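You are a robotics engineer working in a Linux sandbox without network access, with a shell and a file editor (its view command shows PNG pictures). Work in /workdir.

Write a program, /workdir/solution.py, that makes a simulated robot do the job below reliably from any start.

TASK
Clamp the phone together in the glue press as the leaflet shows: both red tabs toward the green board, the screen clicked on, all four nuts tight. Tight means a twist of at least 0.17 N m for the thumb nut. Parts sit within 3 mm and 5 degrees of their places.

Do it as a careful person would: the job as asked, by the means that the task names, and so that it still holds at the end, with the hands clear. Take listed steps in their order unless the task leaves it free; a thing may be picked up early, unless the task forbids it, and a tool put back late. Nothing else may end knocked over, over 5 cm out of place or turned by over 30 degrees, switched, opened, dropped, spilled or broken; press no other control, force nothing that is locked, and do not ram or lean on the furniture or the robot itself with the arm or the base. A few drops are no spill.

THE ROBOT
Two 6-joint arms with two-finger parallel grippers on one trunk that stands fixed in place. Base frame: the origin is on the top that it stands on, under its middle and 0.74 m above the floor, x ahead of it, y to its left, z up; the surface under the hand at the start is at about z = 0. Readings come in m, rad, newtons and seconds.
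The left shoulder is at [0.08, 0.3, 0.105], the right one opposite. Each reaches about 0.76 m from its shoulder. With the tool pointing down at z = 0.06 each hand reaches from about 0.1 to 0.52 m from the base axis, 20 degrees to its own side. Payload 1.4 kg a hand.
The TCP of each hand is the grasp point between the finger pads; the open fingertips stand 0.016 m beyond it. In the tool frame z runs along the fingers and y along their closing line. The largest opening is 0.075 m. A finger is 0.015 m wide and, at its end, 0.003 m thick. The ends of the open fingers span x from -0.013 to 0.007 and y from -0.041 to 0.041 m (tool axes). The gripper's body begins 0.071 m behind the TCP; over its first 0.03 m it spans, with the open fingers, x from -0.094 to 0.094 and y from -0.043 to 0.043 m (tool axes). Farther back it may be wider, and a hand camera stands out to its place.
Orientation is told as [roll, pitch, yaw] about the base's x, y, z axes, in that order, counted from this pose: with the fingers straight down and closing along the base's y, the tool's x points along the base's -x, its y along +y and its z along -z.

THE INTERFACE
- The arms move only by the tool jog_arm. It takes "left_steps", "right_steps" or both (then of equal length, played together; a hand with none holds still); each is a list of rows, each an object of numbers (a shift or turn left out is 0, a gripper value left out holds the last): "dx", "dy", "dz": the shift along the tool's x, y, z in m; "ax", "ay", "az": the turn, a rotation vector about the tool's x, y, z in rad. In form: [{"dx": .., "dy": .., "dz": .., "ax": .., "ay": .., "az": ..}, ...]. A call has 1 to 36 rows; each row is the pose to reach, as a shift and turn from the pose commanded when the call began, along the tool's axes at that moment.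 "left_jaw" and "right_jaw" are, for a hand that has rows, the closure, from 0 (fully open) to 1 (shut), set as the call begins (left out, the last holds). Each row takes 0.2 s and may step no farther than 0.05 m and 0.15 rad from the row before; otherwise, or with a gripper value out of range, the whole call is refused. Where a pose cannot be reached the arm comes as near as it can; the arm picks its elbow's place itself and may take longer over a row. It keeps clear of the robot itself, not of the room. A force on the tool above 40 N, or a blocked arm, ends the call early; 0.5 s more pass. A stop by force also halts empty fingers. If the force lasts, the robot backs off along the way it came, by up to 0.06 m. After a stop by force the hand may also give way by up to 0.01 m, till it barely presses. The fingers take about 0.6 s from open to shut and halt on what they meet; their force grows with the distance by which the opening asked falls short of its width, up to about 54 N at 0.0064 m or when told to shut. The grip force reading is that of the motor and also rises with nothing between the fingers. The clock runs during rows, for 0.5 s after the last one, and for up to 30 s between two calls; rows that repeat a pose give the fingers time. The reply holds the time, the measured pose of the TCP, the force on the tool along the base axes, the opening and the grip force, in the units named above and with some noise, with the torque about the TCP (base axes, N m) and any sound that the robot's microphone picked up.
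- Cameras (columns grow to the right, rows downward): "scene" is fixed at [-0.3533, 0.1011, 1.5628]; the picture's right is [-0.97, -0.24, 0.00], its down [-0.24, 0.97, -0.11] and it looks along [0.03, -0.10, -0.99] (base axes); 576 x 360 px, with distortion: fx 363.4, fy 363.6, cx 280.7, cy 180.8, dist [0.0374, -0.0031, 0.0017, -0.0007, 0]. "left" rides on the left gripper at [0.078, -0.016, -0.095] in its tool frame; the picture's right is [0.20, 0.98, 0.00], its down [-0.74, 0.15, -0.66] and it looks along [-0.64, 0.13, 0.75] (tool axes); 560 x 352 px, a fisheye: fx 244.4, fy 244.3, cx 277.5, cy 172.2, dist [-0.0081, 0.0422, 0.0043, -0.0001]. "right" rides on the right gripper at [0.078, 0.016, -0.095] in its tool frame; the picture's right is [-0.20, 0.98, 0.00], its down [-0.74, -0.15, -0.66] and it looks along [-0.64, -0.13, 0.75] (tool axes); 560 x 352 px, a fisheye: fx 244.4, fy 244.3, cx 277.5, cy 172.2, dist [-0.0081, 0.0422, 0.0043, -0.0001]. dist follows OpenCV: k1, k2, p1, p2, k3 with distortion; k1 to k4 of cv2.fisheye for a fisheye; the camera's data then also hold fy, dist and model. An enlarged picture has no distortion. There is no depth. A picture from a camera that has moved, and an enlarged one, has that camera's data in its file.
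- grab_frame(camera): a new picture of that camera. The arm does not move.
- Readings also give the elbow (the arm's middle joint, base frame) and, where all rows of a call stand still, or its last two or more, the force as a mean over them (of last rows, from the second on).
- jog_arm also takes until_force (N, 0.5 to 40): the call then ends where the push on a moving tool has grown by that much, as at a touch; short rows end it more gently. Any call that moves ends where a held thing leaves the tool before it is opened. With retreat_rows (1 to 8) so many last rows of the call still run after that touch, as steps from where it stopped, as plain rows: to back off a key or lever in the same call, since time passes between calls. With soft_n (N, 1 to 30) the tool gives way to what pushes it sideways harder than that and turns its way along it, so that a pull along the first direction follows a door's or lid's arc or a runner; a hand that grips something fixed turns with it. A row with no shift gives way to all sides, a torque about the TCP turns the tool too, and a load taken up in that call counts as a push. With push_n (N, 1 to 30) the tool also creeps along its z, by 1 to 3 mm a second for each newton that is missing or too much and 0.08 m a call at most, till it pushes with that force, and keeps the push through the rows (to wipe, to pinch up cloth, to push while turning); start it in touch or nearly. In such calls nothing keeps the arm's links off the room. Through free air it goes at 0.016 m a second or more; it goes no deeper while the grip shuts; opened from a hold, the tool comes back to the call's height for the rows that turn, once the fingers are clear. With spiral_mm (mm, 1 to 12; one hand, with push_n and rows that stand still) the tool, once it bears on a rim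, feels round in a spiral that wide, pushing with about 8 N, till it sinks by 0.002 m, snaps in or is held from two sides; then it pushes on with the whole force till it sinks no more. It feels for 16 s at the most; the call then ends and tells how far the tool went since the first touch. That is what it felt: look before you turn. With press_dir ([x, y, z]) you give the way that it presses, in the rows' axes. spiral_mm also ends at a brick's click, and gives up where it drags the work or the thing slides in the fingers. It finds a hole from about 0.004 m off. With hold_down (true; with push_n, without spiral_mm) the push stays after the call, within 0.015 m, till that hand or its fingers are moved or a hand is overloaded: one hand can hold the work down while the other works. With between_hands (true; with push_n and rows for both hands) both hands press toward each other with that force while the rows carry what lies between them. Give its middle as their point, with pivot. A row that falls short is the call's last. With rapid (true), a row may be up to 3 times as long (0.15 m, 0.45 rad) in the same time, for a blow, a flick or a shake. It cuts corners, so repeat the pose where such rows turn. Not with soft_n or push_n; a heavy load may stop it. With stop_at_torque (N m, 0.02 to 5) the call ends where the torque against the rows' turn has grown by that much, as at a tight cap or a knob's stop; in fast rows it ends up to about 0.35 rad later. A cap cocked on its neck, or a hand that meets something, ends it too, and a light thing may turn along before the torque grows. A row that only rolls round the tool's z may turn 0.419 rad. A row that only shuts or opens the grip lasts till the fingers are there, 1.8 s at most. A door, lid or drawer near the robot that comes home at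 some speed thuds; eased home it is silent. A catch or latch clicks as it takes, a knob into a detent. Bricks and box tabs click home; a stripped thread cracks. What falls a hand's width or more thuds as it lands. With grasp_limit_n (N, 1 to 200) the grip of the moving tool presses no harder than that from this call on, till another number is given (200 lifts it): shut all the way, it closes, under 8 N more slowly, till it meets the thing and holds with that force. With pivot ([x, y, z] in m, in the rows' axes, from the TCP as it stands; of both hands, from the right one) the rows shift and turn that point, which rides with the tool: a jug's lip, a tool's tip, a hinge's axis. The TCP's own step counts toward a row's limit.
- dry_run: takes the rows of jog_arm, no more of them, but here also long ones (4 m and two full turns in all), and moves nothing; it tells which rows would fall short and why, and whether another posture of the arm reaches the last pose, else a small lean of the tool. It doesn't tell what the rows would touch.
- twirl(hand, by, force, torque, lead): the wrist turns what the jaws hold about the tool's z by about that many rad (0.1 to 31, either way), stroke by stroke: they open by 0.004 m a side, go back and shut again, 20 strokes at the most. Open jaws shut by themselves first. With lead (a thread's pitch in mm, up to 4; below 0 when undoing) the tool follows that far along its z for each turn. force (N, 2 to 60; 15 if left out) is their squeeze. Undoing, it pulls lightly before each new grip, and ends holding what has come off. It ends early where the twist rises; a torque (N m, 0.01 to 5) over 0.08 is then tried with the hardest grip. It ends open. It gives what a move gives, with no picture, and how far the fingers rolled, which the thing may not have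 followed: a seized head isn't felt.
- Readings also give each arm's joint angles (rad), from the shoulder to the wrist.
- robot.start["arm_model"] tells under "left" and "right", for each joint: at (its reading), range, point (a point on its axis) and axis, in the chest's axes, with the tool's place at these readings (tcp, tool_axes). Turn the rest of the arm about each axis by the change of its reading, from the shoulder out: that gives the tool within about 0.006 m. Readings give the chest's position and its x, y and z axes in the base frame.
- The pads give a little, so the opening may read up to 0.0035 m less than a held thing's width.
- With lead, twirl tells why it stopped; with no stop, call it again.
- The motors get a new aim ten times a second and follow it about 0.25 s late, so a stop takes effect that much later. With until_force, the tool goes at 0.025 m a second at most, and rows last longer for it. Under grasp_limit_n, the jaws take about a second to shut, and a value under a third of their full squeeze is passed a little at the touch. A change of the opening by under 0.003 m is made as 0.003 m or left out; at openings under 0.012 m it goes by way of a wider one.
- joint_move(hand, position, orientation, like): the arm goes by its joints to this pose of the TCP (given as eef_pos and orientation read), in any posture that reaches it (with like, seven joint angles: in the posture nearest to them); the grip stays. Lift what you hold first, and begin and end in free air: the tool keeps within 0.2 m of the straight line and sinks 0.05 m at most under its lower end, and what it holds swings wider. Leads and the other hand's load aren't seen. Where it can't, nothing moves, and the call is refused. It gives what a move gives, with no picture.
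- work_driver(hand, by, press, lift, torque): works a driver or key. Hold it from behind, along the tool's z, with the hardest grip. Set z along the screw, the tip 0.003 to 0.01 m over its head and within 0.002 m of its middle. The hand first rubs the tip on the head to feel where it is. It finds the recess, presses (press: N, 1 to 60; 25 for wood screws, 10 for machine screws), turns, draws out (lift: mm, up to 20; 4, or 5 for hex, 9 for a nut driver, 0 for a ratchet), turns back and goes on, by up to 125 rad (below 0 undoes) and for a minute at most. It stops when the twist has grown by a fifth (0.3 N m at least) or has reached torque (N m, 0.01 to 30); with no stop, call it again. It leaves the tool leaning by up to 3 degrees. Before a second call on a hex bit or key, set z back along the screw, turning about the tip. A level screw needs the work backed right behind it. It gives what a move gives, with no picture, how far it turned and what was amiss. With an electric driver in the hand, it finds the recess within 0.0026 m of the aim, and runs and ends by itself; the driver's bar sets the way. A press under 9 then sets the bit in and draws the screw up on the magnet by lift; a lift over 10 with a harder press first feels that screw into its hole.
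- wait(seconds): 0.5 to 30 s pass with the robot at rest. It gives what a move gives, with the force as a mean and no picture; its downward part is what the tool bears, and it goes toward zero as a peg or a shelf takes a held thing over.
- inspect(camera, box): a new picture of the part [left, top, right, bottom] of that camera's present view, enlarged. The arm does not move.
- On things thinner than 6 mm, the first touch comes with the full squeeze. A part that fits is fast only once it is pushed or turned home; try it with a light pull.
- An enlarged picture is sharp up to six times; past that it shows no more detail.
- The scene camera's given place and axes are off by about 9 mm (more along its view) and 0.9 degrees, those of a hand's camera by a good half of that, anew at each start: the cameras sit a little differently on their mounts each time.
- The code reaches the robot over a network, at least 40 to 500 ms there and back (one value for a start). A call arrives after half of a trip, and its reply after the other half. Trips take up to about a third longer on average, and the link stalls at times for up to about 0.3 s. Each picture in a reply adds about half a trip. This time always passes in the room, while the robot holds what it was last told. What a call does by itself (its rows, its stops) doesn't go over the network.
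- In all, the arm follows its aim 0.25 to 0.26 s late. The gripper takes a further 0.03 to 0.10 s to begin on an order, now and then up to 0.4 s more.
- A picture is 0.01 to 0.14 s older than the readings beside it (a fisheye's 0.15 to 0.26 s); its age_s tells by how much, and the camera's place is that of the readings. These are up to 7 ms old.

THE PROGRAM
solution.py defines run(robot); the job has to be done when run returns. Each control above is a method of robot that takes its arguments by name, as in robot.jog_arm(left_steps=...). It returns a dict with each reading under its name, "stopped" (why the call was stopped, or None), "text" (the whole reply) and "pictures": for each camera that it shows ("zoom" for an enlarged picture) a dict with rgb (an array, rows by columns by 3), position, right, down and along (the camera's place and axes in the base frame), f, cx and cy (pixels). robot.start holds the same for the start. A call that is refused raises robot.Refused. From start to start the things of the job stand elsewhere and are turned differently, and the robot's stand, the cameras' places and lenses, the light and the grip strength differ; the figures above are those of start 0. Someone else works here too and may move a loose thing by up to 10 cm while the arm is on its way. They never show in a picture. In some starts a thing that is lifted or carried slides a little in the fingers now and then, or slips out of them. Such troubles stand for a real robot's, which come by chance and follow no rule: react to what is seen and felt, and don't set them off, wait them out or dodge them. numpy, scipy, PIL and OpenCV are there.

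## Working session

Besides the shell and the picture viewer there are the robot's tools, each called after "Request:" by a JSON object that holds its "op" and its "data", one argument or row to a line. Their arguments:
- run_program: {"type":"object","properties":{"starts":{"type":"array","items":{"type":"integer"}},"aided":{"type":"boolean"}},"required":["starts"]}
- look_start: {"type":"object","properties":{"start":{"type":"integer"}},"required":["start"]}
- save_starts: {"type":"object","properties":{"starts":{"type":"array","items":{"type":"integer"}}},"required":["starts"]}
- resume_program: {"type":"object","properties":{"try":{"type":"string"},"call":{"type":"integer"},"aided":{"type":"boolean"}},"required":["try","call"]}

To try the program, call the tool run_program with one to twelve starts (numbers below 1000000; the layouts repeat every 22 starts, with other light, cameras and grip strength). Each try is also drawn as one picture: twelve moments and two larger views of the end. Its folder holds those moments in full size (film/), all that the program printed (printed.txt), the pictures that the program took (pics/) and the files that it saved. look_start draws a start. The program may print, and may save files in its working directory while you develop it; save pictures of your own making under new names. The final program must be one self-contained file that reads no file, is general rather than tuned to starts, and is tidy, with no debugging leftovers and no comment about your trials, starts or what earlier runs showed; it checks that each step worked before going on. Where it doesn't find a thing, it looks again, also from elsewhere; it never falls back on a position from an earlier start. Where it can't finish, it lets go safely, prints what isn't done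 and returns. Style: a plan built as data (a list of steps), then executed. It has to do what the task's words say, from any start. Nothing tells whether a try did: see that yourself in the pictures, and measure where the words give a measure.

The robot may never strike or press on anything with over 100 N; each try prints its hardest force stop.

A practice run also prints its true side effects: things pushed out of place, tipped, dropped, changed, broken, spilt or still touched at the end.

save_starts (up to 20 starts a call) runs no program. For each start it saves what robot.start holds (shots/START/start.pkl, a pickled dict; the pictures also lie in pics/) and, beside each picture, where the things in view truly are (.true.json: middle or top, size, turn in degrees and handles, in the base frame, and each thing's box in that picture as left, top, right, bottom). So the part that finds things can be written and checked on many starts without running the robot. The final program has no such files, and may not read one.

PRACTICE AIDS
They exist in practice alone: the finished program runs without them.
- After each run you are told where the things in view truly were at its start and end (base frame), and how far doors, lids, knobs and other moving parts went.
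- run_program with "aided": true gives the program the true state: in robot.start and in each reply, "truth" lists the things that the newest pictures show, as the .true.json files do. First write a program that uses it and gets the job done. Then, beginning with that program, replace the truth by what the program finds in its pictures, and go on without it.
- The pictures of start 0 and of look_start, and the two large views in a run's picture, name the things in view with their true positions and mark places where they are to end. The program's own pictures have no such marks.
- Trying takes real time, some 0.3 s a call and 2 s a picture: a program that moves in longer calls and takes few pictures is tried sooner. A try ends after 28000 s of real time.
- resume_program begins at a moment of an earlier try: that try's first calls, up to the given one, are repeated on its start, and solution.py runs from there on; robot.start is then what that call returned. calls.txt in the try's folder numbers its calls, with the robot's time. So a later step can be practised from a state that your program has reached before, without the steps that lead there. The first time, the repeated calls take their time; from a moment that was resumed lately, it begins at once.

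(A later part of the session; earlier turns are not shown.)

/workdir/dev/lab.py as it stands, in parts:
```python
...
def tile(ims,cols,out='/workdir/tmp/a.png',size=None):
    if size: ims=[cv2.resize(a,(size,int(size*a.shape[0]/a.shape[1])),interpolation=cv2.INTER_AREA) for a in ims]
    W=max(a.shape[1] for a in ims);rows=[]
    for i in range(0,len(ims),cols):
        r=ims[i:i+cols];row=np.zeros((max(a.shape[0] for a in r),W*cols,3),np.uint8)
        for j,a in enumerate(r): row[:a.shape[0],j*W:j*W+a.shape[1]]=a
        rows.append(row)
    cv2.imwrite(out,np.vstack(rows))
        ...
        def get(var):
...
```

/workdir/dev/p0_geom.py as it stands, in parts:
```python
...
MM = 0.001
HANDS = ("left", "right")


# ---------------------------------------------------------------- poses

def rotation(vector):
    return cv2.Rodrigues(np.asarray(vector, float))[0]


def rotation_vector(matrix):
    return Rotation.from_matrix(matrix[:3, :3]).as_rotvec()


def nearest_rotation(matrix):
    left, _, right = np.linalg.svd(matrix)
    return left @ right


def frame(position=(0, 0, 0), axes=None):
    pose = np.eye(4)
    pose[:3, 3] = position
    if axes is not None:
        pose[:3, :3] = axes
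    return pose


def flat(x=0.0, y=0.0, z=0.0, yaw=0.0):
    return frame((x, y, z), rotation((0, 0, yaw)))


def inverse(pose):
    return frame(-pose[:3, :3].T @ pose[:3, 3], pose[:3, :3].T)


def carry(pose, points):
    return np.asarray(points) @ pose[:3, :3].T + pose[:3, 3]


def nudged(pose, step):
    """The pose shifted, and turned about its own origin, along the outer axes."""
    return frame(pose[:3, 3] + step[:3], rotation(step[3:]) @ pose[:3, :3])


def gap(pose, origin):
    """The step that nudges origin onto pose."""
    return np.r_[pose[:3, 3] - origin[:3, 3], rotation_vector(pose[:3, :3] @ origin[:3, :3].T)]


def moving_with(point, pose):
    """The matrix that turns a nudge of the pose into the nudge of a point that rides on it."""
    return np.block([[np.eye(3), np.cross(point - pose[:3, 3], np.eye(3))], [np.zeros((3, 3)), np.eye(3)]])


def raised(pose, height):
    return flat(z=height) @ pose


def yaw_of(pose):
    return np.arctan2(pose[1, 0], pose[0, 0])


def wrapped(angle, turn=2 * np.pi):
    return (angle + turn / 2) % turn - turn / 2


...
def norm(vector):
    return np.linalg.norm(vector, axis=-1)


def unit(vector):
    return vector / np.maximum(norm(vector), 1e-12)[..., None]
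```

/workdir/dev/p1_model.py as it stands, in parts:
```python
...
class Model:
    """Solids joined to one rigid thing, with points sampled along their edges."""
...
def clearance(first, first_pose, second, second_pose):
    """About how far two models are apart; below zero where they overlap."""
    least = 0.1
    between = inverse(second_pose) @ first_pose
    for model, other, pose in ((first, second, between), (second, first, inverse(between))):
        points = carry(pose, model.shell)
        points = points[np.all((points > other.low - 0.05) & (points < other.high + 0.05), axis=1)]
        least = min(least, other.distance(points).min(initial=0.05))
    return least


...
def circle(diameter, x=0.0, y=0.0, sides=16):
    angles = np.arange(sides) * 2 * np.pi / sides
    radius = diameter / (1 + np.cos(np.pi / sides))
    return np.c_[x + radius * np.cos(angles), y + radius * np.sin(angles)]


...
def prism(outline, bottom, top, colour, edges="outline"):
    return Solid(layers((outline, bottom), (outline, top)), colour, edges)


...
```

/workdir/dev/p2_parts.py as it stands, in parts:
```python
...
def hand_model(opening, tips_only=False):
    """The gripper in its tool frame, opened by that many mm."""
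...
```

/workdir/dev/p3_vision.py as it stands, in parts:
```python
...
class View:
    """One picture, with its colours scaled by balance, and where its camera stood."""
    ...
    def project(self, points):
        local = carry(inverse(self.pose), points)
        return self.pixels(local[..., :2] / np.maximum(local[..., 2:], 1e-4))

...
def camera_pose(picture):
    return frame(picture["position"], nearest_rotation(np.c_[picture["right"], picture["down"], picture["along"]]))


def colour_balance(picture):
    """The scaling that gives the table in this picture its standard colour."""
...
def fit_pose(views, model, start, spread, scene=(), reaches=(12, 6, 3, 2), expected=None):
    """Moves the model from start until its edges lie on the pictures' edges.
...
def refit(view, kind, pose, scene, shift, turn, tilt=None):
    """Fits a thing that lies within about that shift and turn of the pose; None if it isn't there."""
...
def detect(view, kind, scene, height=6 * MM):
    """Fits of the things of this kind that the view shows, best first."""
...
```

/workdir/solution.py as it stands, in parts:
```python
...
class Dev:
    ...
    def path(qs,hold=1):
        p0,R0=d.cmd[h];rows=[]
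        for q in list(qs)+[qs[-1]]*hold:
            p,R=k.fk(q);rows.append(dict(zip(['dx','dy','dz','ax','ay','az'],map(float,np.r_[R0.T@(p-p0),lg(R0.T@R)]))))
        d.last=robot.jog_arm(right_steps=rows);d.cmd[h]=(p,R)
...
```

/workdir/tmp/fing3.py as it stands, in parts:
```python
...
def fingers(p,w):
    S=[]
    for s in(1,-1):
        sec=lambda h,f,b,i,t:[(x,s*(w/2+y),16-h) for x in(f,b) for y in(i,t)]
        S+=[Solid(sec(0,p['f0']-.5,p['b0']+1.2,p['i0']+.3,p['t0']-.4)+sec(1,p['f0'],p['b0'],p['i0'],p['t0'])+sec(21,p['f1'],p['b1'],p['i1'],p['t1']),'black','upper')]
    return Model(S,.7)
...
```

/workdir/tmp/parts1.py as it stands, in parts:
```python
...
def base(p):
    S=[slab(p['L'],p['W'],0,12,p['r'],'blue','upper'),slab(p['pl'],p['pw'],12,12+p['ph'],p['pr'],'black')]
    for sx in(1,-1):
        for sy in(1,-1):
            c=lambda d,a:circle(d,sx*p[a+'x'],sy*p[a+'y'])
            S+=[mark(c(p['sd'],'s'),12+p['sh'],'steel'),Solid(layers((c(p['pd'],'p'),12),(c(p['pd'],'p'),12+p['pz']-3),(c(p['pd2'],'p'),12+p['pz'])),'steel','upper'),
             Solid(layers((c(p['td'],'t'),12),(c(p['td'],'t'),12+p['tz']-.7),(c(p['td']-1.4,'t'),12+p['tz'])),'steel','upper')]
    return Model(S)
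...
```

```bash
cd /workdir; python - <<'E'
p='/workdir/dev/p0_geom.py';s=open(p).read()
s=s.replace("    return Rotation.from_matrix(matrix[:3, :3]).as_rotvec()","    return cv2.Rodrigues(np.ascontiguousarray(matrix[:3, :3]))[0].ravel()")
s=s.replace('''HANDS = ("left", "right")
''','''HANDS = ("left", "right")
DOWN = np.diag([-1.0, 1.0, -1.0])


class Trouble(Exception):
    """Something did not work as planned."""
''')
open(p,'w').write(s)
E
cat > dev/p4_arm.py <<'E'
# ---------------------------------------------------------------- one arm

JOINTS = [0, 1, 3, 4, 5, 6]
FRICTION = np.array([0.003, 0.006, 0.006, 0.008, 0.011, 0.012])
SHAKE = np.array([0.008, 0.012, 0.012, 0.026, 0.03, 0.03])
# Joint offsets, joint gains, the arm's base and the camera's mount.
ERROR_SPREAD = np.r_[[0.03] * 6, [0.01] * 6, 0.03, 0.03, 0.001, 0.002, 0.002, 0.015, [0.006] * 3, [0.015] * 3]
SIGHTING_NOISE = np.diag(np.square([0.0005] * 3 + [0.003] * 3))
LEVER = np.array([1, 1, 1, 0.05, 0.05, 0.05])
ROW_KEYS = ("dx", "dy", "dz", "ax", "ay", "az")


class Arm:
    """An arm's kinematics, the errors of its readings, and its plain moves.

    Joint angles are always readings. chain gives the pose that is read with them; camera and tool
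    give the true poses, as far as the errors are known.
    """

    def __init__(self, robot, hand):
        start, model = robot.start, robot.start["arm_model"][hand]
        chest = np.array(start["chest position"])
        self.robot, self.hand, self.side = robot, hand, 1 if hand == "left" else -1
        self.points, self.axes = np.array(model["point"])[JOINTS] + chest, unit(np.array(model["axis"])[JOINTS])
        self.home = np.array(model["at"])[JOINTS]
        self.lowest, self.highest = (np.array(model["range"])[JOINTS] + [0.04, -0.04]).T
        self.lowest[2] = 0.6
        self.tcp = frame(model["tcp"] + chest, nearest_rotation(np.array(model["tool_axes"]).T))
        self.read(start)
        self.command = self.chain(self.joints)[0]
        self.mount = inverse(self.command) @ camera_pose(start["pictures"][hand])
        self.fingers = inverse(self.mount)
        self.balance = colour_balance(start["pictures"][hand])
        self.sightings, self.load, self.calibrated = [], None, False
        self.set_errors(np.zeros(len(ERROR_SPREAD)))

    # Kinematics

    def chain(self, joints):
        """The pose that is read at these joint angles, and its slope by each of them."""
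        turned, shift, points, axes = np.eye(3), np.zeros(3), np.zeros((6, 3)), np.zeros((6, 3))
        for k, change in enumerate(joints - self.home):
            points[k], axes[k] = turned @ self.points[k] + shift, turned @ self.axes[k]
            turned = turned @ rotation(self.axes[k] * change)
            shift = points[k] - turned @ self.points[k]
        pose = frame(shift, turned) @ self.tcp
        return pose, np.vstack([np.cross(axes, pose[:3, 3] - points).T, axes.T])

    def set_errors(self, errors):
        self.errors = errors
        self.base, self.true_mount = nudged(np.eye(4), errors[12:18]), self.mount @ nudged(np.eye(4), errors[18:])

    def flange(self, joints):
        pose, slopes = self.chain(joints + self.errors[:6] + self.errors[6:12] * (joints - self.home))
        return self.base @ pose, slopes

    def camera(self, joints=None):
        return self.flange(self.joints if joints is None else joints)[0] @ self.true_mount

    def tool(self, joints=None):
        return self.camera(joints) @ self.fingers

    def azimuth(self, point):
        return np.arctan2(*(point - self.points[0])[1::-1])

    def nearest(self, goal, seed=None):
        """The joint angles that bring the tool as near to the pose as their ranges allow."""
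        if seed is None:
            azimuth = self.azimuth(goal[:3, 3] - 0.044 * goal[:3, 0])
            seed = np.array([azimuth, 0.5, 1.4, 1.2, np.pi / 2, wrapped(azimuth - yaw_of(goal[:3, :3] @ DOWN))])
        joints, to_tool = np.clip(seed, self.lowest, self.highest), self.true_mount @ self.fingers
        for _ in range(16):
            flange, slopes = self.flange(joints)
            miss, slopes = gap(goal, flange @ to_tool) * LEVER, slopes * LEVER[:, None]
            for _ in range(3):
                step = np.linalg.solve(slopes.T @ slopes + 1e-6 * np.eye(6), slopes.T @ miss)
                held = (joints <= self.lowest) & (step < -1e-9) | (joints >= self.highest) & (step > 1e-9)
                if not held.any():
                    break
                slopes[:, held] = 0
            joints = np.clip(joints + step / max(1, np.abs(step).max() / 0.4), self.lowest, self.highest)
            if np.abs(step).max() < 2e-4:
                break
        return joints

    def solve(self, goal, seed=None):
        """The joint angles for a true pose of the tool, or None where it is out of reach."""
        joints = self.nearest(goal, seed)
        return joints if norm(gap(goal, self.tool(joints)) * LEVER) < 0.15 * MM else None

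    def learn(self, seen, information, press):
        """Refines the errors from a fit of the press, made with the camera where it is believed to be."""
        weight = np.linalg.inv(4 * np.linalg.inv(information + np.eye(6)) + SIGHTING_NOISE)
        self.sightings.append((self.joints, inverse(self.camera()) @ seen, weight))
        self.relearn(press)

    def relearn(self, press):
        for _ in range(3):
            normal, pull = np.diag(ERROR_SPREAD ** -2.0), -self.errors / ERROR_SPREAD ** 2
            for joints, relative, weight in self.sightings:
                flange, slopes = self.flange(joints)
                camera = flange @ self.true_mount
                seen = camera @ relative
                slopes = moving_with(seen[:3, 3], flange) @ slopes
                slopes = np.hstack([slopes, slopes * (joints - self.home), moving_with(seen[:3, 3], self.base),
                                    moving_with(seen[:3, 3], camera) @ np.kron(np.eye(2), camera[:3, :3])])
                miss = gap(press, seen)
                weight = weight / max(1, miss @ weight @ miss / 20)
                normal, pull = normal + slopes.T @ weight @ slopes, pull + slopes.T @ weight @ miss
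            self.set_errors(self.errors + np.linalg.solve(normal, pull))

    # Readings and pictures

    def read(self, reply):
        """Takes the joint angles from a reply, sharpened by its finer reading of the pose."""
        self.reply, self.opening = reply, reply[self.hand + "_gripper_width"]
        joints = np.array(reply[self.hand + "_joint angles"])[JOINTS]
        axes = Rotation.from_euler("xyz", reply[self.hand + "_orientation"]).as_matrix() @ DOWN
        pose, slopes = self.chain(joints)
        trust = np.array([8, 8, 8, 0.7, 0.7, 0.7])
        miss, slopes = gap(frame(reply[self.hand + "_eef_pos"], axes), pose) * trust, slopes * trust[:, None]
        self.joints = joints + np.linalg.solve(slopes.T @ slopes + np.eye(6), slopes.T @ miss)
        return reply

    def look(self, points=None):
        """A picture from this hand: all that it sees, or enlarged around the points."""
        if points is None:
            picture = self.robot.grab_frame(camera=self.hand)["pictures"][self.hand]
            return View(picture, self.camera(), self.balance)
        whole = View(self.robot.start["pictures"][self.hand], self.camera())
        local = carry(inverse(whole.pose), points)
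        plane = np.clip(local[:, :2] / np.maximum(local[:, 2:], 1e-3), -1.0, 1.0)
        middle, half = (plane.max(0) + plane.min(0)) / 2, max(0.15, np.ptp(plane, axis=0).max() / 2 * 1.06)
        low, high = whole.pixels(middle + np.array([[-half, 0], [half, 0]]))
        row = np.clip((low[1] + high[1]) / 2, 8, whole.size[1] - 8)
        box = np.clip([low[0], row - 8, high[0], row + 8], 0, np.tile(whole.size, 2))
        picture = self.robot.inspect(camera=self.hand, box=[int(round(edge)) for edge in box])["pictures"]["zoom"]
        return View(picture, self.camera(), self.balance)

    def body(self, joints=None):
        """The hand and what it holds, as (model, pose) pairs."""
        tool = self.tool(joints)
        held = [(self.load.kind.model, tool @ self.load.pose)] if self.load else []
        return [(hand_model(round(self.opening / MM)), tool)] + held

    # Moves

    def play(self, path, **options):
        """Commands each of these joint angles for a row. Returns whether no stop ended that."""
        poses = [self.chain(joints)[0] for joints in path]
        rows = []
        for before, pose in zip([self.command] + poses, poses):
            step = gap(pose, before)
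            count = int(max(norm(step[:3]) / 0.047, norm(step[3:]) / 0.145)) + 1
            rows += [nudged(before, step * (k + 1) / count) for k in range(count)]
        for first in range(0, len(rows), 36):
            steps = [gap(inverse(self.command) @ pose, np.eye(4)) for pose in rows[first:first + 36]]
            options[self.hand + "_steps"] = [dict(zip(ROW_KEYS, map(float, step))) for step in steps]
            self.read(self.robot.jog_arm(**options))
            self.command = rows[first:first + 36][-1]
            if self.reply["stopped"]:
                self.forget_command()
                return False
        return True

    def forget_command(self):
        """After a move that the robot ended by itself, its command is taken to be where it stands."""
        self.command = self.chain(self.joints)[0]

    def jaw(self, opening, **options):
        return {self.hand + "_jaw": float(np.clip(1 - opening / 0.075, 0, 1)), **options}

    def settle(self, goal, shake=SHAKE, tolerance=0.6 * MM, tries=3):
        """Comes to rest at these joint angles, with a dying shake that frees the joints' friction."""
        swings = [goal + shake * size * (-1) ** k for k, size in enumerate(np.linspace(1, 0.28, 6))]
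        for _ in range(tries):
            if not self.play([joints for joints in swings for _ in range(2)] + [goal] * 3):
                raise Trouble("the hand met something")
            miss = gap(self.chain(goal)[0], self.chain(self.joints)[0])
            size = norm(miss * LEVER)
            self.command = nudged(self.command, -miss * np.interp(size, [0.5 * MM, 2 * MM], [0.3, 0.9]))
            if size < tolerance:
                return


E
cat > dev/p5_bench.py <<'E'
# ---------------------------------------------------------------- the bench: what lies where

CRUISE = 0.078
MAST = Model([prism(circle(90, sides=12), 0, 600, "black")], 6.0)


class Thing:
    """A part and its pose. Once it sits in its place in the press, it is done."""

    def __init__(self, kind, pose, doubt=4 * MM):
        self.kind, self.pose, self.doubt, self.done = kind, pose, doubt, False


class Bench:
    """Both arms, and what is known about the things on the table."""

    def __init__(self, robot):
        self.robot = robot
        self.arms = [Arm(robot, hand) for hand in HANDS]
        self.overview = robot.start["pictures"]["scene"]
        self.scene_pose, self.scene_balance = camera_pose(self.overview), colour_balance(self.overview)
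        self.press, self.leaflet, self.things, self.survey_views = None, None, [], []

    def scene(self, *left_out, arm=None):
        """All that is known to stand on the table, and that arm's hand, as (model, pose) pairs."""
        fixed = [(thing.kind.model, thing.pose) for thing in (self.press, self.leaflet, *self.things)
                 if thing and thing not in left_out]
        return fixed + (arm.body() if arm else [])

    # Getting about

    def room(self, arm, joints):
        """How far the hand and its load keep from the tall things."""
        tall = [(MAST, np.eye(4))] + ([(LEAFLET.model, self.leaflet.pose)] if self.leaflet else [])
        return min(clearance(*own, *other) for own in arm.body(joints) for other in tall)

    def aloft(self, arm, joints, height=CRUISE):
        """The joint angles that lift the hand straight up until all of it is at that height."""
        for _ in range(3):
            lack = height - min(carry(pose, model.corners)[:, 2].min() for model, pose in arm.body(joints))
            if lack < MM:
                break
            joints = arm.nearest(raised(arm.tool(joints), lack), joints)
        return joints

    def route(self, arm, goal):
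        """Joint angles that lead up, across and down to the goal, clear of the tall things."""
        first, last = self.aloft(arm, arm.joints), self.aloft(arm, goal)
        wanted = min(0.02, self.room(arm, first) - 2 * MM, self.room(arm, last) - 2 * MM)

        def moved(joints, radius):
            tool = arm.tool(joints)
            outward = np.r_[tool[:2, 3] - arm.points[0, :2], 0]
            return arm.nearest(frame(unit(outward) * radius - outward) @ tool, joints)

        best = None
        for vias in ([], *([moved(first, radius), moved(last, radius)] for radius in (0.32, 0.24, 0.16))):
            corners = [first, *vias, last]
            across = [self.aloft(arm, joints) for a, b in zip(corners, corners[1:]) for joints in between(arm, a, b)]
            room = min(self.room(arm, joints) for joints in across)
            if best is None or room > best[0]:
                best = room, across
            if room >= wanted:
                break
        rise, sink = between(arm, arm.joints, first, 0.025), between(arm, last, goal, 0.025)
        return rise + best[1] + sink

    def travel(self, arm, goal, **options):
        """Takes the hand to these joint angles, with the other arm out of the way."""
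        for other in self.arms:
            if other is not arm:
                self.park(other)
        self.drive(arm, goal, **options)

    def drive(self, arm, goal, **options):
        for _ in range(2):
            arrived = arm.play(self.route(arm, goal) + [goal] * 3, **options)
            if arrived and norm(gap(arm.tool(goal), arm.tool()) * LEVER) < 0.012:
                return
            arm.forget_command()
        raise Trouble(f"the {arm.hand} arm did not get through")

    def park(self, arm):
        aside = np.array([1.3 * arm.side, -0.15, 1.85, 1.35, np.pi / 2, 0])
        if np.abs(arm.joints - aside).max() > 0.1:
            self.drive(arm, aside)

    def viewpoints(self, arm, point, distances=(0.24,), margin=0.03):
        """Joint angles from which the hand's camera sees the point, clear of the fingers."""
        camera = inverse(arm.fingers)
        sight = camera[:3, :3] @ [0, -np.sin(0.3), np.cos(0.3)]
        for distance, turn, lean, roll in itertools.product(distances, (0, 0.7, -0.7, 1.4, -1.4), (0.1, 0.35, 0.6),
                                                            (0, 0.3, -0.3)):
            axes = (rotation((0, 0, arm.azimuth(point))) @ rotation((roll, -lean, 0)) @ rotation((0, 0, turn)) @ DOWN)
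            pose = frame(point - axes @ (camera[:3, 3] + distance * sight), axes)
            joints = arm.solve(pose) if (axes @ sight)[2] < -0.6 else None
            if joints is not None and self.aloft(arm, joints) is joints and self.room(arm, joints) > margin:
                yield joints

    # Getting to know the press and the arms

    def scene_view(self, points):
        """The scene camera's picture, enlarged around the points."""
        whole = View(self.overview, self.scene_pose)
        pixels = whole.project(points)
        box = np.clip(np.r_[pixels.min(0), pixels.max(0)], 0, np.tile(whole.size, 2))
        picture = self.robot.inspect(camera="scene", box=[int(edge) for edge in box])["pictures"]["zoom"]
        return View(picture, self.scene_pose, self.scene_balance)

    def find_press(self):
        fits = detect(View(self.overview, self.scene_pose, self.scene_balance), PRESS, (), 0)
        pose = fits[0].pose
        yaw = yaw_of(pose)
        self.press = Thing(PRESS, flat(*pose[:2, 3], 0, yaw if np.sin(yaw) < 0 else yaw + np.pi))
        self.leaflet = Thing(LEAFLET, self.press.pose @ flat(y=0.33))

    def sight_press(self, arm, view, shift=1.5 * MM, turn=0.01):
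        """Fits the press in a hand's picture and learns from it. Returns the pose that it was seen in."""
        fit = refit(view, PRESS, self.press.pose, self.scene(self.press, arm=arm), shift, turn)
        if fit:
            arm.learn(fit.pose, fit.information, self.press.pose)
        return fit and fit.pose

    def calibrate(self, arm):
        """Looks at the press from several sides, to learn the arm's errors and where its fingers are."""
        views, visited = [], []
        for _ in range(10):
            choices = list(self.viewpoints(arm, self.press.pose[:3, 3], (0.22, 0.28), 0.03 if arm.sightings else 0.07))
            if not visited:
                goal = min(choices, key=lambda joints: norm(joints - arm.joints))
            else:
                goal = max(choices, key=lambda joints: norm((np.array(visited) - joints) * [1, 2, 2, 2, 2, 0.6]).min()
                           - 0.1 * np.abs(joints - arm.joints).max())
            self.travel(arm, goal)
            visited.append(goal)
            views.append((arm.joints, arm.look()))
            view = views[-1][1]
            if len(arm.sightings) < 2 or self.sight_press(arm, view, 5 * MM, 0.03) is None:
                for fit in detect(view, PRESS, arm.body(), 0)[:1]:
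                    fit = refit(view, PRESS, fit.pose, arm.body(), 0.01, 0.05) or fit
                    turned = abs(wrapped(yaw_of(fit.pose) - yaw_of(self.press.pose))) > np.pi / 2
                    arm.learn(fit.pose @ flat(yaw=np.pi * turned), fit.information, self.press.pose)
            if len(arm.sightings) >= 7:
                break
        else:
            raise Trouble(f"the {arm.hand} camera does not find the press")
        if not any(other.calibrated for other in self.arms):
            self.anchor(arm)
        self.find_fingers(arm, [view for _, view in views])
        for joints, view in views:
            view.pose = arm.camera(joints)
            self.survey_views.append((view, arm.body(joints)))
        arm.calibrated = True

    def anchor(self, arm):
        """Moves the press, and all that was placed by it, to where this arm has found it."""
        shift = inverse(flat(*arm.base[:2, 3], 0, yaw_of(arm.base)))
        self.scene_pose = shift @ self.scene_pose
        for thing in (self.press, self.leaflet):
            thing.pose = shift @ thing.pose
        arm.relearn(self.press.pose)

    def find_fingers(self, arm, views):
        """Fits the open fingertips, which stand still in the pictures while the background changes."""
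        tips = hand_model(round(arm.opening / MM), tips_only=True)
        bright = np.percentile([view.image for view in views], 85, axis=0)
        camera = inverse(arm.fingers)
        still = View({**self.robot.start["pictures"][arm.hand], "rgb": bright}, camera)
        spread = [6 * MM] * 3 + [0.004] * 3
        fits = [fit_pose([still], tips, frame(np.multiply(shift, 7 * MM)), spread, (), (12, 8, 5, 3, 2), np.eye(4))
                for shift in itertools.product((0, 1, -1), repeat=3)]
        best = max(fits, key=lambda fit: fit.count)
        if best.support < 0.6:
            raise Trouble(f"the {arm.hand} camera does not show its fingers")
        sharp = arm.look(carry(arm.tool() @ best.pose, tips.corners))
        sharp.pose = camera
        fit = fit_pose([still, sharp], tips, best.pose, spread, (), (5, 3, 2), np.eye(4))
        arm.fingers = arm.fingers @ fit.pose


def between(arm, start, end, stride=0.04):
    """Joint angles on the straight way from start to end, a row apart; without the start."""
    step = gap(arm.tool(end), arm.tool(start))
    turn = max(np.abs(end - start).max(), norm(step[3:]))
    count = int(max(norm(step[:3]) / stride, abs(end - start)[0] / 0.11, turn / 0.135)) + 1
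    return [start + (end - start) * (k + 1) / count for k in range(count)]


E
cat > dev/wrap.py <<'E'

# ================= development wrapper (not part of the solution)
import pickle as _pk, time as _tm, os as _os, zlib as _zl, traceback as _tb
np.set_printoptions(precision=4, suppress=True, linewidth=170)
def _pack(r):
    r = dict(r)
    if r.get('pictures'):
        r['pictures'] = {k: {**p, 'rgb': cv2.imencode('.png', p['rgb'])[1]} for k, p in r['pictures'].items()}
    return r
def _unpack(r):
    r = dict(r)
    if r.get('pictures'):
        r['pictures'] = {k: {**p, 'rgb': cv2.imdecode(p['rgb'], 1)} for k, p in r['pictures'].items()}
    return r
class EndOfLog(BaseException): pass
class Logged:
    def __init__(s, robot, old=None, upto=None):
        s.real, s.old, s.upto, s.log, s.t0 = robot, old, upto, [], _tm.time()
        s.start = _unpack(old[0][2]) if old else robot.start
        s.Refused = getattr(robot, 'Refused', ValueError)
        s.log.append(('start', {}, _pack(s.start), 0)); s.t = 0; s.last = s.start
    def __getattr__(s, name):
        def call(**kw):
            n = len(s.log)
            if s.old and n < len(s.old) and (s.upto is None or n <= s.upto):
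                if s.old[n][0] != name: print('REPLAY DIVERGES at', n, name, s.old[n][0]); raise EndOfLog()
                s.log.append(s.old[n]); r = s.old[n][2]
                if isinstance(r, str): raise s.Refused(r)
                r = _unpack(r)
            elif s.real is None: raise EndOfLog()
            else:
                try: r = getattr(s.real, name)(**kw)
                except s.Refused as e:
                    s.log.append((name, kw, str(e), _tm.time() - s.t0)); print('#%d REFUSED' % n, e); raise
                s.log.append((name, kw, _pack(r), _tm.time() - s.t0))
            s.t = r.get('t', s.t)
            if 't' in r: s.last = r
            odd = [l for l in r.get('text', '').split('\n') if l and not l.startswith(('t:', 'left_', 'right_', 'chest', 'left joints', 'right joints'))]
            if (odd or r.get('stopped')) and name not in ('inspect', 'grab_frame'): print('#%d' % n, name, r.get('stopped'), ' | '.join(odd)[:400])
            return r
        return call
    def save(s): _pk.dump(s.log, open('log.pkl', 'wb'))
def say(*a):
    print('[#%d t=%.0f r=%.0f]' % (len(ROBOT.log) - 1, ROBOT.t, _tm.time() - ROBOT.t0), *a)
def mm(step): return (np.asarray(step) * [1e3, 1e3, 1e3, 57.3, 57.3, 57.3]).round(2)
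def logged_run(robot, job, old=None, upto=None):
    global ROBOT
    ROBOT = Logged(robot, old, upto)
    try: job(ROBOT)
    except EndOfLog: print('end of log')
    except Exception: _tb.print_exc(file=__import__('sys').stdout)
    finally:
        say('end')
        if robot is not None: ROBOT.save()
E
cat > dev/e5.py <<'E'
def job(robot):
    b = Bench(robot); b.find_press()
    try: print('can read', _os.path.getsize('/workdir/dev/wrap.py'), _os.getcwd())
    except Exception as e: print(e)
    for arm in b.arms: b.park(arm)
    for y in (-0.36, 0.0, 0.36):
        b.scene_view(np.array([[x, y + d, 0] for x in (0.03, 0.55) for d in (-0.2, 0.2)]))
    b.scene_view(carry(b.leaflet.pose, LEAFLET.model.corners * [1.4, 1.8, 1]))
    for arm in sorted(b.arms, key=lambda a: -a.side * b.press.pose[1, 3]):
        b.calibrate(arm); say(arm.hand, 'errors', arm.errors.round(3), 'fingers', mm(gap(arm.mount @ arm.fingers, np.eye(4))))
        print('residuals', np.std([mm(gap(b.press.pose, arm.camera(q) @ r)) for q, r, w in arm.sightings], 0))
        goal = None
        for lean in (0, .2, .4, .6):
            goal = arm.solve(frame(b.press.pose[:3, 3] + [0, 0, 0.1], rotation((0, 0, arm.azimuth(b.press.pose[:3, 3]))) @ rotation((0, -lean, 0)) @ DOWN))
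            if goal is not None: break
        b.travel(arm, goal); rng = np.random.default_rng(0)
        for k in range(3):
            g = goal + rng.normal(0, .004, 6); arm.settle(g, tries=1); print('settle', ((arm.joints - g) * 1e3).round(1), mm(gap(arm.tool(), arm.tool(g))))
        for sg in (1, -1):
            g = goal + sg * .04 * np.array([1, .5, -1, -.7, 1, 1]) - [0, .03, 0, .03, 0, 0]; arm.play([g] * 3); print('lag', ((arm.joints - g) * 1e3).round(1))
        for k in range(3):
            g = goal + rng.normal(0, .004, 6); arm.play([g + SHAKE * 1.5 * s * (-1) ** k for k, s in enumerate(np.linspace(1, .2, 8))] + [g] * 3); print('quick', ((arm.joints - g) * 1e3).round(1), mm(gap(arm.tool(), arm.tool(g))))
        v = arm.look(carry(b.press.pose, PRESS.model.corners)); print('zoom', v.f, v.centre, mm(gap(b.sight_press(arm, v), b.press.pose)))
def run(robot): logged_run(robot, job)
E
cat > dev/build.sh <<'E'
#!/bin/sh
cd /workdir; cat dev/p[0-9]*.py dev/wrap.py "$@" > solution.py; python -c "import ast;ast.parse(open('solution.py').read())"
E
chmod +x dev/build.sh; dev/build.sh dev/e5.py
cat > tmp/t1.py <<'E'
import sys;sys.path.insert(0,'dev')
from lab import *
class Fake:
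    def __init__(s,i): s.start=pickle.load(open(f'shots/{i}/start.pkl','rb'))
for i in (0,7,12,19):
    b=Bench(Fake(i));b.find_press()
    for arm in b.arms:
        t=time.time();V=list(b.viewpoints(arm,b.press.pose[:3,3],(.22,.28),.07));t1=time.time()-t;t=time.time()
        aside=np.array([1.3*arm.side,-0.15,1.85,1.35,np.pi/2,0]);R=b.route(arm,aside)
        print(i,arm.hand,len(V),'%.1f %.1f'%(t1,time.time()-t),len(R),min(b.room(arm,q) for q in R),arm.tool(aside)[:3,3])
E
python tmp/t1.py
```

```text
0 left 0 0.4 0.0 14 0.020901531972681256 [0.116  0.0983 0.1508]
0 right 0 0.2 0.0 14 0.05 [ 0.116  -0.5018  0.1509]
7 left 0 0.2 0.0 14 0.021106444927998527 [0.1159 0.0983 0.1506]
7 right 0 0.2 0.0 14 0.011464357182807153 [ 0.1159 -0.5018  0.1507]
12 left 0 0.2 0.0 14 0.020882070217746476 [0.116  0.0981 0.1509]
12 right 0 0.2 0.0 14 0.05 [ 0.116  -0.5019  0.1509]
19 left 0 0.4 0.0 14 0.02101708545260668 [0.116  0.0982 0.1507]
19 right 0 0.3 0.0 14 0.05 [ 0.116  -0.5017  0.1506]
```

```bash
cd /workdir; python - <<'E'
p='dev/p1_model.py';s=open(p).read()
s=s.replace('''    """About how far two models are apart; below zero where they overlap."""
    least = 0.1
''','''    """About how far two models are apart, up to 0.08 m; below zero where they overlap."""
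    least = 0.08
''').replace("other.low - 0.05) & (points < other.high + 0.05)","other.low - least) & (points < other.high + least)").replace("least = min(least, other.distance(points).min(initial=0.05))","least = other.distance(points).min(initial=least)")
open(p,'w').write(s)
p='dev/p4_arm.py';s=open(p).read()
s=s.replace('''            seed = np.array([azimuth, 0.5, 1.4, 1.2, np.pi / 2, wrapped(azimuth - yaw_of(goal[:3, :3] @ DOWN))])
''','''            roll = wrapped(yaw_of(goal[:3, :3] @ DOWN) - azimuth)
            seed = np.array([azimuth * self.axes[0, 2], 0.5, 1.4, 1.2, np.pi / 2, roll * self.axes[5, 2]])
''')
s=s.replace('''        self.sightings, self.load''','''        self.aside = np.array([1.3 * self.side * self.axes[0, 2], -0.15, 1.85, 1.35, np.pi / 2, 0])
        self.sightings, self.load''')
open(p,'w').write(s)
p='dev/p5_bench.py';s=open(p).read()
s=s.replace('''        aside = np.array([1.3 * arm.side, -0.15, 1.85, 1.35, np.pi / 2, 0])
        if np.abs(arm.joints - aside).max() > 0.1:
            self.drive(arm, aside)''','''        if np.abs(arm.joints - arm.aside).max() > 0.1:
            self.drive(arm, arm.aside)''')
open(p,'w').write(s)
E
sed -i 's/aside=np.array(\[1.3\*arm.side,-0.15,1.85,1.35,np.pi\/2,0\])/aside=arm.aside/' tmp/t1.py; python tmp/t1.py; python -c "
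import pickle;s=pickle.load(open('/workdir/shots/0/start.pkl','rb'));m=s['arm_model']['left'];print(m['axis'],m['range'])"; dev/build.sh dev/e5.py
```

```text
0 left 20 0.3 0.0 14 0.08 [0.116  0.5017 0.1508]
0 right 35 0.3 0.0 14 0.07364870737610327 [ 0.116  -0.5018  0.1509]
7 left 44 0.3 0.0 14 0.08 [0.1159 0.5017 0.1506]
7 right 16 0.3 0.0 14 0.011464357182807153 [ 0.1159 -0.5018  0.1507]
12 left 21 0.2 0.0 14 0.08 [0.1159 0.5017 0.1509]
12 right 36 0.3 0.0 14 0.07672304035050861 [ 0.116  -0.5019  0.1509]
19 left 39 0.3 0.0 14 0.053306903768792074 [0.116  0.5018 0.1507]
19 right 13 0.3 0.0 14 0.08 [ 0.116  -0.5017  0.1506]
[[0.0, 0.0, -1.0], [0.0046, 1.0, 0.0], [0.0, 0.0, 0.0], [0.0046, 1.0, 0.0], [0.0046, 1.0, 0.0], [1.0, -0.0046, 0.0081], [-0.008, 0.0057, 1.0]] [[-2.58309, 3.01942], [-1.53589, 2.05949], [0.0, 0.0], [0.03491, 3.05433], [-1.53589, 1.53589], [0.03491, 3.10669], [-2.05949, 2.05949]]
```

Request:
{"op": "run_program", "data": {
  "starts": [7,12,19,9]
}}

```text
start 7: the program ran to its end; ended at 9 s after 3 calls; force stops 0; side effects: none; picture: runs/008_start7/film.png
truly, at the start (base frame, m): end stop middle [0.35, 0.034, 0.013], turned 114.0 degrees; end stop middle [0.417, 0.002, 0.013], turned -45.0 degrees; open phone body middle [0.433, 0.438, 0.015], turned -126.0 degrees; slim battery middle [0.504, 0.1, 0.002], turned -84.0 degrees; press pad middle [0.161, 0.045, 0.016], turned -135.0 degrees; pressure plate middle [0.232, 0.215, 0.013], turned -130.0 degrees; clamp bar middle [0.277, -0.072, 0.017], turned -45.0 degrees; clamp bar middle [0.313, -0.107, 0.017], turned -45.0 degrees; replacement screen middle [0.511, 0.382, 0.013], turned -126.0 degrees; thumb nut middle [0.514, 0.186, 0.007], turned -4.0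 degrees; thumb nut middle [0.422, 0.113, 0.007], turned 141.0 degrees; thumb nut middle [0.384, -0.23, 0.007], turned -161.0 degrees; thumb nut middle [0.121, -0.064, 0.007], turned 23.0 degrees; parts rest middle [0.509, 0.384, 0.006], turned -126.0 degrees; parts rest middle [0.233, -0.028, 0.006], turned -135.0 degrees; leaflet middle [0.573, -0.064, 0.133], turned -135.0 degrees
truly, at the end (base frame, m): end stop middle [0.35, 0.034, 0.013], turned 114.0 degrees; end stop middle [0.417, 0.002, 0.013], turned -45.0 degrees; open phone body middle [0.433, 0.438, 0.015], turned -126.0 degrees; slim battery middle [0.504, 0.1, 0.002], turned -84.0 degrees; press pad middle [0.161, 0.045, 0.016], turned -135.0 degrees; pressure plate middle [0.232, 0.215, 0.013], turned -130.0 degrees; clamp bar middle [0.277, -0.072, 0.017], turned -45.0 degrees; clamp bar middle [0.313, -0.107, 0.017], turned -45.0 degrees; replacement screen middle [0.511, 0.382, 0.013], turned -126.0 degrees; thumb nut middle [0.514, 0.186, 0.007], turned -4.0 degrees; thumb nut middle [0.422, 0.113, 0.007], turned 141.0 degrees; thumb nut middle [0.384, -0.23, 0.007], turned -161.0 degrees; thumb nut middle [0.121, -0.064, 0.007], turned 23.0 degrees; parts rest middle [0.233, -0.028, 0.006], turned -135.0 degrees; parts rest middle [0.509, 0.384, 0.006], turned -126.0 degrees
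can read 2653 /workdir/runs/008_start7
#2 jog_arm stopped in row 7 (right hand): the arm was blocked; the commanded pose is now the measured one the right forearm leant on something, up to 24 N | stops so far: 1 | stopped in row 7 (right hand): the arm was blocked; the commanded pose is now the measured one
#3 jog_arm stopped in row 4 (right hand): the arm was blocked; the commanded pose is now the measured one the right forearm leant on something, up to 39 N | stops so far: 2 | stopped in row 4 (right hand): the arm was blocked; the commanded pose is now the measured one
Traceback (most recent call last):
  File "solution.py", line 1072, in logged_run
    try: job(ROBOT)
         ~~~^^^^^^^
  File "solution.py", line 1082, in job
    for arm in b.arms: b.park(arm)
                       ~~~~~~^^^^^
  File "solution.py", line 921, in park
    self.drive(arm, arm.aside)
    ~~~~~~~~~~^^^^^^^^^^^^^^^^
  File "solution.py", line 917, in drive
    raise Trouble(f"the {arm.hand} arm did not get through")
<run_path>.Trouble: the right arm did not get through
[#3 t=9 r=8] end

start 12: the program ran to its end; ended at 136 s after 57 calls; force stops 0; side effects: none; picture: runs/008_start12/film.png
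truly, at the start (base frame, m): end stop middle [0.369, -0.038, 0.013], turned -107.0 degrees; end stop middle [0.45, -0.149, 0.013], turned 162.0 degrees; open phone body middle [0.213, 0.108, 0.015], turned -86.0 degrees; slim battery middle [0.254, 0.229, 0.002], turned -170.0 degrees; press pad middle [0.219, -0.288, 0.016], turned -97.0 degrees; pressure plate middle [0.309, -0.278, 0.025], turned -82.0 degrees; clamp bar middle [0.382, -0.309, 0.017], turned -7.0 degrees; clamp bar middle [0.432, -0.315, 0.017], turned -7.0 degrees; replacement screen middle [0.309, 0.114, 0.013], turned -86.0 degrees; thumb nut middle [0.39, -0.156, 0.007], turned -79.0 degrees; parts rest middle [0.321, -0.301, 0.006], turned -97.0 degrees; scrap tray middle [0.37, 0.41, 0.012], turned -90.0 degrees; cracked lcd middle [0.24, 0.42, 0.015], turned -90.0 degrees; parts rest middle [0.24, 0.42, 0.006], turned -90.0 degrees; parts rest middle [0.306, 0.114, 0.006], turned -86.0 degrees; leaflet middle [0.599, -0.122, 0.133], turned -88.0 degrees
truly, at the end (base frame, m): end stop middle [0.369, -0.038, 0.013], turned -107.0 degrees; end stop middle [0.45, -0.149, 0.013], turned 162.0 degrees; open phone body middle [0.213, 0.108, 0.015], turned -86.0 degrees; slim battery middle [0.254, 0.229, 0.002], turned -170.0 degrees; press pad middle [0.219, -0.288, 0.016], turned -97.0 degrees; pressure plate middle [0.309, -0.278, 0.025], turned -82.0 degrees; clamp bar middle [0.382, -0.309, 0.017], turned -7.0 degrees; clamp bar middle [0.432, -0.315, 0.017], turned -7.0 degrees; replacement screen middle [0.309, 0.114, 0.013], turned -86.0 degrees; thumb nut middle [0.186, -0.067, 0.007], turned -102.0 degrees; thumb nut middle [0.073, -0.113, 0.007], turned 101.0 degrees; thumb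 nut middle [0.39, -0.156, 0.007], turned -79.0 degrees; parts rest middle [0.306, 0.114, 0.006], turned -86.0 degrees; parts rest middle [0.321, -0.301, 0.006], turned -97.0 degrees; leaflet middle [0.599, -0.122, 0.133], turned -88.0 degrees
can read 2653 /workdir/runs/008_start12
[#21 t=44 r=54] right errors [-0.035  0.001  0.013  0.033 -0.001  0.018  0.003  0.001  0.004 -0.011  0.008 -0.001  0.003  0.001 -0.    -0.002 -0.001 -0.008 -0.004 -0.006  0.008  0.    -0.009  0.001] fingers [  0.55   5.71 -11.21  -0.01  -0.04  -0.15]
residuals [0.4704 0.414  0.3659 0.1515 0.1925 0.077 ]
settle [-0.7 -0.6  0.1 -0.6  1.  -0.1] [ 0.34 -0.17  0.11  0.   -0.09 -0.03]
settle [ 0.2  4.  -2.5  2.3  1.1 -0.5] [ 0.15 -0.04 -0.47 -0.2   0.11  0.04]
settle [ 0.4 -0.8  2.2 -2.6 -1.2 -0.2] [-0.19  0.26 -0.36  0.1   0.    0.04]
lag [ 1.3  3.   4.3  8.2 -9.  -5. ]
lag [ 2.6  0.2  1.3 -5.2 11.8 12.6]
quick [ 1.9 -3.1  2.4  1.1  3.1  1. ] [-0.68 -0.57  0.38 -0.14 -0.11  0.05]
quick [ 1.9 -1.6  1.9  0.5  1.7  2.8] [-0.7  -0.16  0.05 -0.1  -0.04 -0.05]
quick [-0.4 -1.   4.4 -2.5  1.4  2.3] [-0.23 -0.56 -0.76 -0.1  -0.02 -0.15]
zoom 409.3 [268.  451.9] [-0.58 -1.05 -0.15  0.5   0.2  -0.08]
[#47 t=109 r=114] left errors [ 0.026  0.01  -0.003 -0.033  0.017 -0.032  0.002  0.001  0.001 -0.005 -0.    -0.002 -0.001  0.003 -0.     0.001 -0.003 -0.006 -0.001  0.006  0.016  0.004 -0.012 -0.   ] fingers [ 15.65  -0.76 -10.    -0.5    0.09   0.32]
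residuals [0.2838 0.3608 0.4837 0.1286 0.1436 0.0518]
settle [-0.7  3.6 -7.9  3.3  1.3 -1.2] [ 0.89 -0.46  0.46 -0.01 -0.1  -0.01]
settle [-0.1 -2.6  4.6 -0.   1.5 -1.8] [-0.11  1.   -0.08  0.15 -0.04 -0.08]
settle [ 0.7  3.  -5.5  0.1 -0.6  1. ] [ 0.09 -1.19  0.14 -0.15 -0.02  0.01]
lag [ 0.6  4.4  3.1  8.1 -9.7 -6.5]
lag [-1.3  6.6 -1.6 -8.7  7.1  8.4]
quick [-1.3  0.4  2.   0.7  1.7  1.7] [ 0.43  0.86 -0.66  0.19  0.01  0.19]
quick [ 0.8  0.5  3.1 -1.7  2.1  2.3] [-0.2   0.16 -0.99  0.14 -0.03  0.11]
quick [-0.9  4.1 -1.3  6.   3.   0.3] [ 0.24  1.47 -1.41  0.52  0.08  0.1 ]
zoom 364.6 [224.7 458.1] [ 0.12  0.2   0.48 -0.35  0.11  0.06]
[#57 t=136 r=132] end

start 19: the program ran to its end; ended at 16 s after 10 calls; force stops 0; side effects: none; picture: runs/008_start19/film.png
truly, at the start (base frame, m): end stop middle [0.368, 0.24, 0.013], turned -165.0 degrees; end stop middle [0.331, 0.078, 0.013], turned -95.0 degrees; open phone body middle [0.111, 0.483, 0.015], turned -104.0 degrees; slim battery middle [0.259, 0.33, 0.002], turned 179.0 degrees; press pad middle [0.233, -0.037, 0.016], turned -87.0 degrees; pressure plate middle [0.144, 0.134, 0.019], turned 48.0 degrees; clamp bar middle [0.398, -0.03, 0.017], turned 3.0 degrees; clamp bar middle [0.448, -0.028, 0.017], turned 3.0 degrees; replacement screen middle [0.204, 0.46, 0.013], turned -104.0 degrees; thumb nut middle [0.475, 0.122, 0.007], turned 127.0 degrees; thumb nut middle [0.476, 0.372, 0.007], turned 36.0 degrees; thumb nut middle [0.367, 0.521, 0.007], turned 92.0 degrees; thumb nut middle [0.519, -0.035, 0.007], turned -120.0 degrees; leaflet middle [0.614, 0.21, 0.133], turned -90.0 degrees; parts rest middle [0.201, 0.46, 0.006], turned -104.0 degrees; parts rest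 middle [0.336, -0.033, 0.006], turned -87.0 degrees
truly, at the end (base frame, m): end stop middle [0.368, 0.24, 0.013], turned -165.0 degrees; end stop middle [0.331, 0.078, 0.013], turned -95.0 degrees; open phone body middle [0.111, 0.483, 0.015], turned -104.0 degrees; slim battery middle [0.259, 0.33, 0.002], turned 179.0 degrees; press pad middle [0.233, -0.037, 0.016], turned -87.0 degrees; pressure plate middle [0.144, 0.134, 0.019], turned 48.0 degrees; clamp bar middle [0.398, -0.03, 0.017], turned 3.0 degrees; clamp bar middle [0.448, -0.028, 0.017], turned 3.0 degrees; replacement screen middle [0.204, 0.46, 0.013], turned -104.0 degrees; thumb nut middle [0.475, 0.122, 0.007], turned 127.0 degrees; thumb nut middle [0.476, 0.372, 0.007], turned 36.0 degrees; thumb nut middle [0.519, -0.035, 0.007], turned -120.0 degrees; parts rest middle [0.201, 0.46, 0.006], turned -104.0 degrees; parts rest middle [0.336, -0.033, 0.006], turned -87.0 degrees; leaflet middle [0.614, 0.21, 0.133], turned -90.0 degrees
can read 2653 /workdir/runs/008_start19
#9 jog_arm None left hand out of reach, approached as far as the arm can: row 2 (row 2: the arm would meet the robot's body; short by 0.008 m and 0.087 rad)
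#10 jog_arm None left hand out of reach, approached as far as the arm can: row 2 (row 2: the arm would meet the robot's body; short by 0.013 m and 0.14 rad)
Traceback (most recent call last):
  File "solution.py", line 1072, in logged_run
    try: job(ROBOT)
         ~~~^^^^^^^
  File "solution.py", line 1087, in job
    b.calibrate(arm); say(arm.hand, 'errors', arm.errors.round(3), 'fingers', mm(gap(arm.mount @ arm.fingers, np.eye(4))))
    ~~~~~~~~~~~^^^^^
  File "solution.py", line 969, in calibrate
    self.travel(arm, goal)
    ~~~~~~~~~~~^^^^^^^^^^^
  File "solution.py", line 909, in travel
    self.drive(arm, goal, **options)
    ~~~~~~~~~~^^^^^^^^^^^^^^^^^^^^^^
  File "solution.py", line 917, in drive
    raise Trouble(f"the {arm.hand} arm did not get through")
<run_path>.Trouble: the left arm did not get through
[#10 t=16 r=20] end

start 9: the program ran to its end; ended at 141 s after 57 calls; force stops 0; side effects: none; picture: runs/008_start9/film.png
truly, at the start (base frame, m): end stop middle [0.435, 0.069, 0.013], turned 9.0 degrees; end stop middle [0.468, -0.045, 0.013], turned 27.0 degrees; open phone body middle [0.236, 0.23, 0.015], turned -74.0 degrees; slim battery middle [0.334, 0.217, 0.016], turned 133.0 degrees; press pad middle [0.261, -0.277, 0.016], turned -67.0 degrees; pressure plate middle [0.347, -0.241, 0.025], turned -67.0 degrees; clamp bar middle [0.413, -0.213, 0.017], turned 23.0 degrees; clamp bar middle [0.459, -0.194, 0.017], turned 23.0 degrees; replacement screen middle [0.328, 0.257, 0.013], turned -74.0 degrees; thumb nut middle [0.435, 0.141, 0.007], turned -50.0 degrees; thumb nut middle [0.382, 0.002, 0.007], turned -89.0 degrees; thumb nut middle [0.341, 0.086, 0.007], turned 178.0 degrees; parts rest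 middle [0.356, -0.237, 0.006], turned -67.0 degrees; parts rest middle [0.325, 0.256, 0.006], turned -74.0 degrees; scrap tray middle [0.37, 0.51, 0.012], turned -90.0 degrees; cracked lcd middle [0.24, 0.52, 0.015], turned -90.0 degrees
truly, at the end (base frame, m): end stop middle [0.435, 0.069, 0.013], turned 9.0 degrees; end stop middle [0.468, -0.045, 0.013], turned 27.0 degrees; open phone body middle [0.236, 0.23, 0.015], turned -74.0 degrees; slim battery middle [0.334, 0.217, 0.016], turned 133.0 degrees; press pad middle [0.261, -0.277, 0.016], turned -67.0 degrees; pressure plate middle [0.347, -0.241, 0.025], turned -67.0 degrees; clamp bar middle [0.413, -0.213, 0.017], turned 23.0 degrees; clamp bar middle [0.459, -0.194, 0.017], turned 23.0 degrees; replacement screen middle [0.328, 0.257, 0.013], turned -74.0 degrees; thumb nut middle [0.435, 0.141, 0.007], turned -50.0 degrees; thumb nut middle [0.094, -0.032, 0.007], turned 70.0 degrees; thumb nut middle [0.382, 0.002, 0.007], turned -89.0 degrees; thumb nut middle [0.341, 0.086, 0.007], turned 178.0 degrees; cracked lcd middle [0.24, 0.52, 0.015], turned -90.0 degrees; parts rest middle [0.24, 0.52, 0.006], turned -90.0 degrees; cover thumb screw middle [0.255, 0.657, 0.044], turned -90.0 degrees
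can read 2653 /workdir/runs/008_start9
[#21 t=45 r=53] left errors [ 0.011  0.002 -0.016 -0.063  0.05  -0.06   0.003  0.007  0.012  0.004  0.004 -0.001 -0.001  0.    -0.     0.001 -0.002 -0.003  0.005 -0.003  0.005 -0.011 -0.007  0.008] fingers [ 1.59 -4.67 -3.22 -0.05  0.27  0.  ]
residuals [0.3291 0.4089 0.4978 0.1069 0.1576 0.086 ]
settle [ 0.2 -0.5  0.1  0.7 -0.5 -0.4] [-0.22  0.08  0.2  -0.    0.03 -0.03]
settle [-0.9  2.6 -2.6  3.6  0.4 -0.9] [ 0.19  0.49 -0.18  0.18  0.11  0.  ]
settle [-0.7  1.6  2.1 -1.4  0.2 -1. ] [ 0.18  0.32 -1.06  0.11  0.07 -0.01]
lag [ 1.1  4.6 -0.5  6.7 -7.9 -5.7]
lag [ 2.9  5.1 -3.  -6.3 13.2 16.5]
quick [ 2.4 -3.1  1.2  1.4  4.5  3.3] [-0.57  0.32  0.9   0.13 -0.22  0.05]
quick [ 0.7 -2.6  1.9 -1.7  3.3  2. ] [ 0.15  0.14  0.44  0.   -0.23  0.08]
quick [ 0.6 -2.1  2.4 -0.2  4.4  1.1] [ 0.06  0.68  0.2   0.16 -0.19  0.03]
zoom 424.2 [281.9 465.4] [ 0.31  0.46 -0.17 -0.32  0.21 -0.09]
[#47 t=113 r=114] right errors [-0.004  0.01   0.007  0.029  0.038 -0.004 -0.004 -0.001  0.005  0.003  0.004 -0.001  0.02   0.004 -0.    -0.002 -0.003  0.001 -0.002  0.001  0.009 -0.004  0.001  0.002] fingers [ 7.76  3.61 -6.91  0.09  0.06  0.16]
residuals [0.5312 0.3282 0.5332 0.1329 0.2059 0.1008]
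settle [ 0.6  0.9  3.6 -2.4  1.  -2.1] [-0.09 -0.25 -1.15 -0.13  0.01  0.15]
settle [ 0.3  2.  -6.6  3.2  2.9  2.7] [ 0.6   0.51  0.81 -0.02 -0.19 -0.14]
settle [ 0.2  1.4 -1.8  2.5 -2.5 -1.1] [-0.49  0.1   0.01 -0.02  0.19  0.08]
lag [ 0.5  4.7  0.8  7.4 -8.5 -6. ]
lag [-1.   2.4 -0.9 -5.5  5.  10.4]
quick [ 2.1  3.5 -3.3  1.7  1.   1.9] [-0.4   0.64 -0.47 -0.13  0.01  0.01]
quick [-0.1 -0.   4.5 -0.8  0.5  1.9] [-0.44 -0.72 -0.98 -0.19  0.09 -0.12]
quick [1.1 0.6 0.2 1.5 1.2 1.6] [-0.46 -0.18 -0.2  -0.15  0.01 -0.03]
zoom 415.0 [295.7 460.6] [-0.74 -0.31 -0.04  0.47  0.13  0.19]
[#57 t=141 r=131] end
```

```bash
ls /workdir/runs
```

```text
002_start1
003_start0
004_start0
005_start0
006_start0
007_start22
008_start12
008_start19
008_start7
008_start9
```

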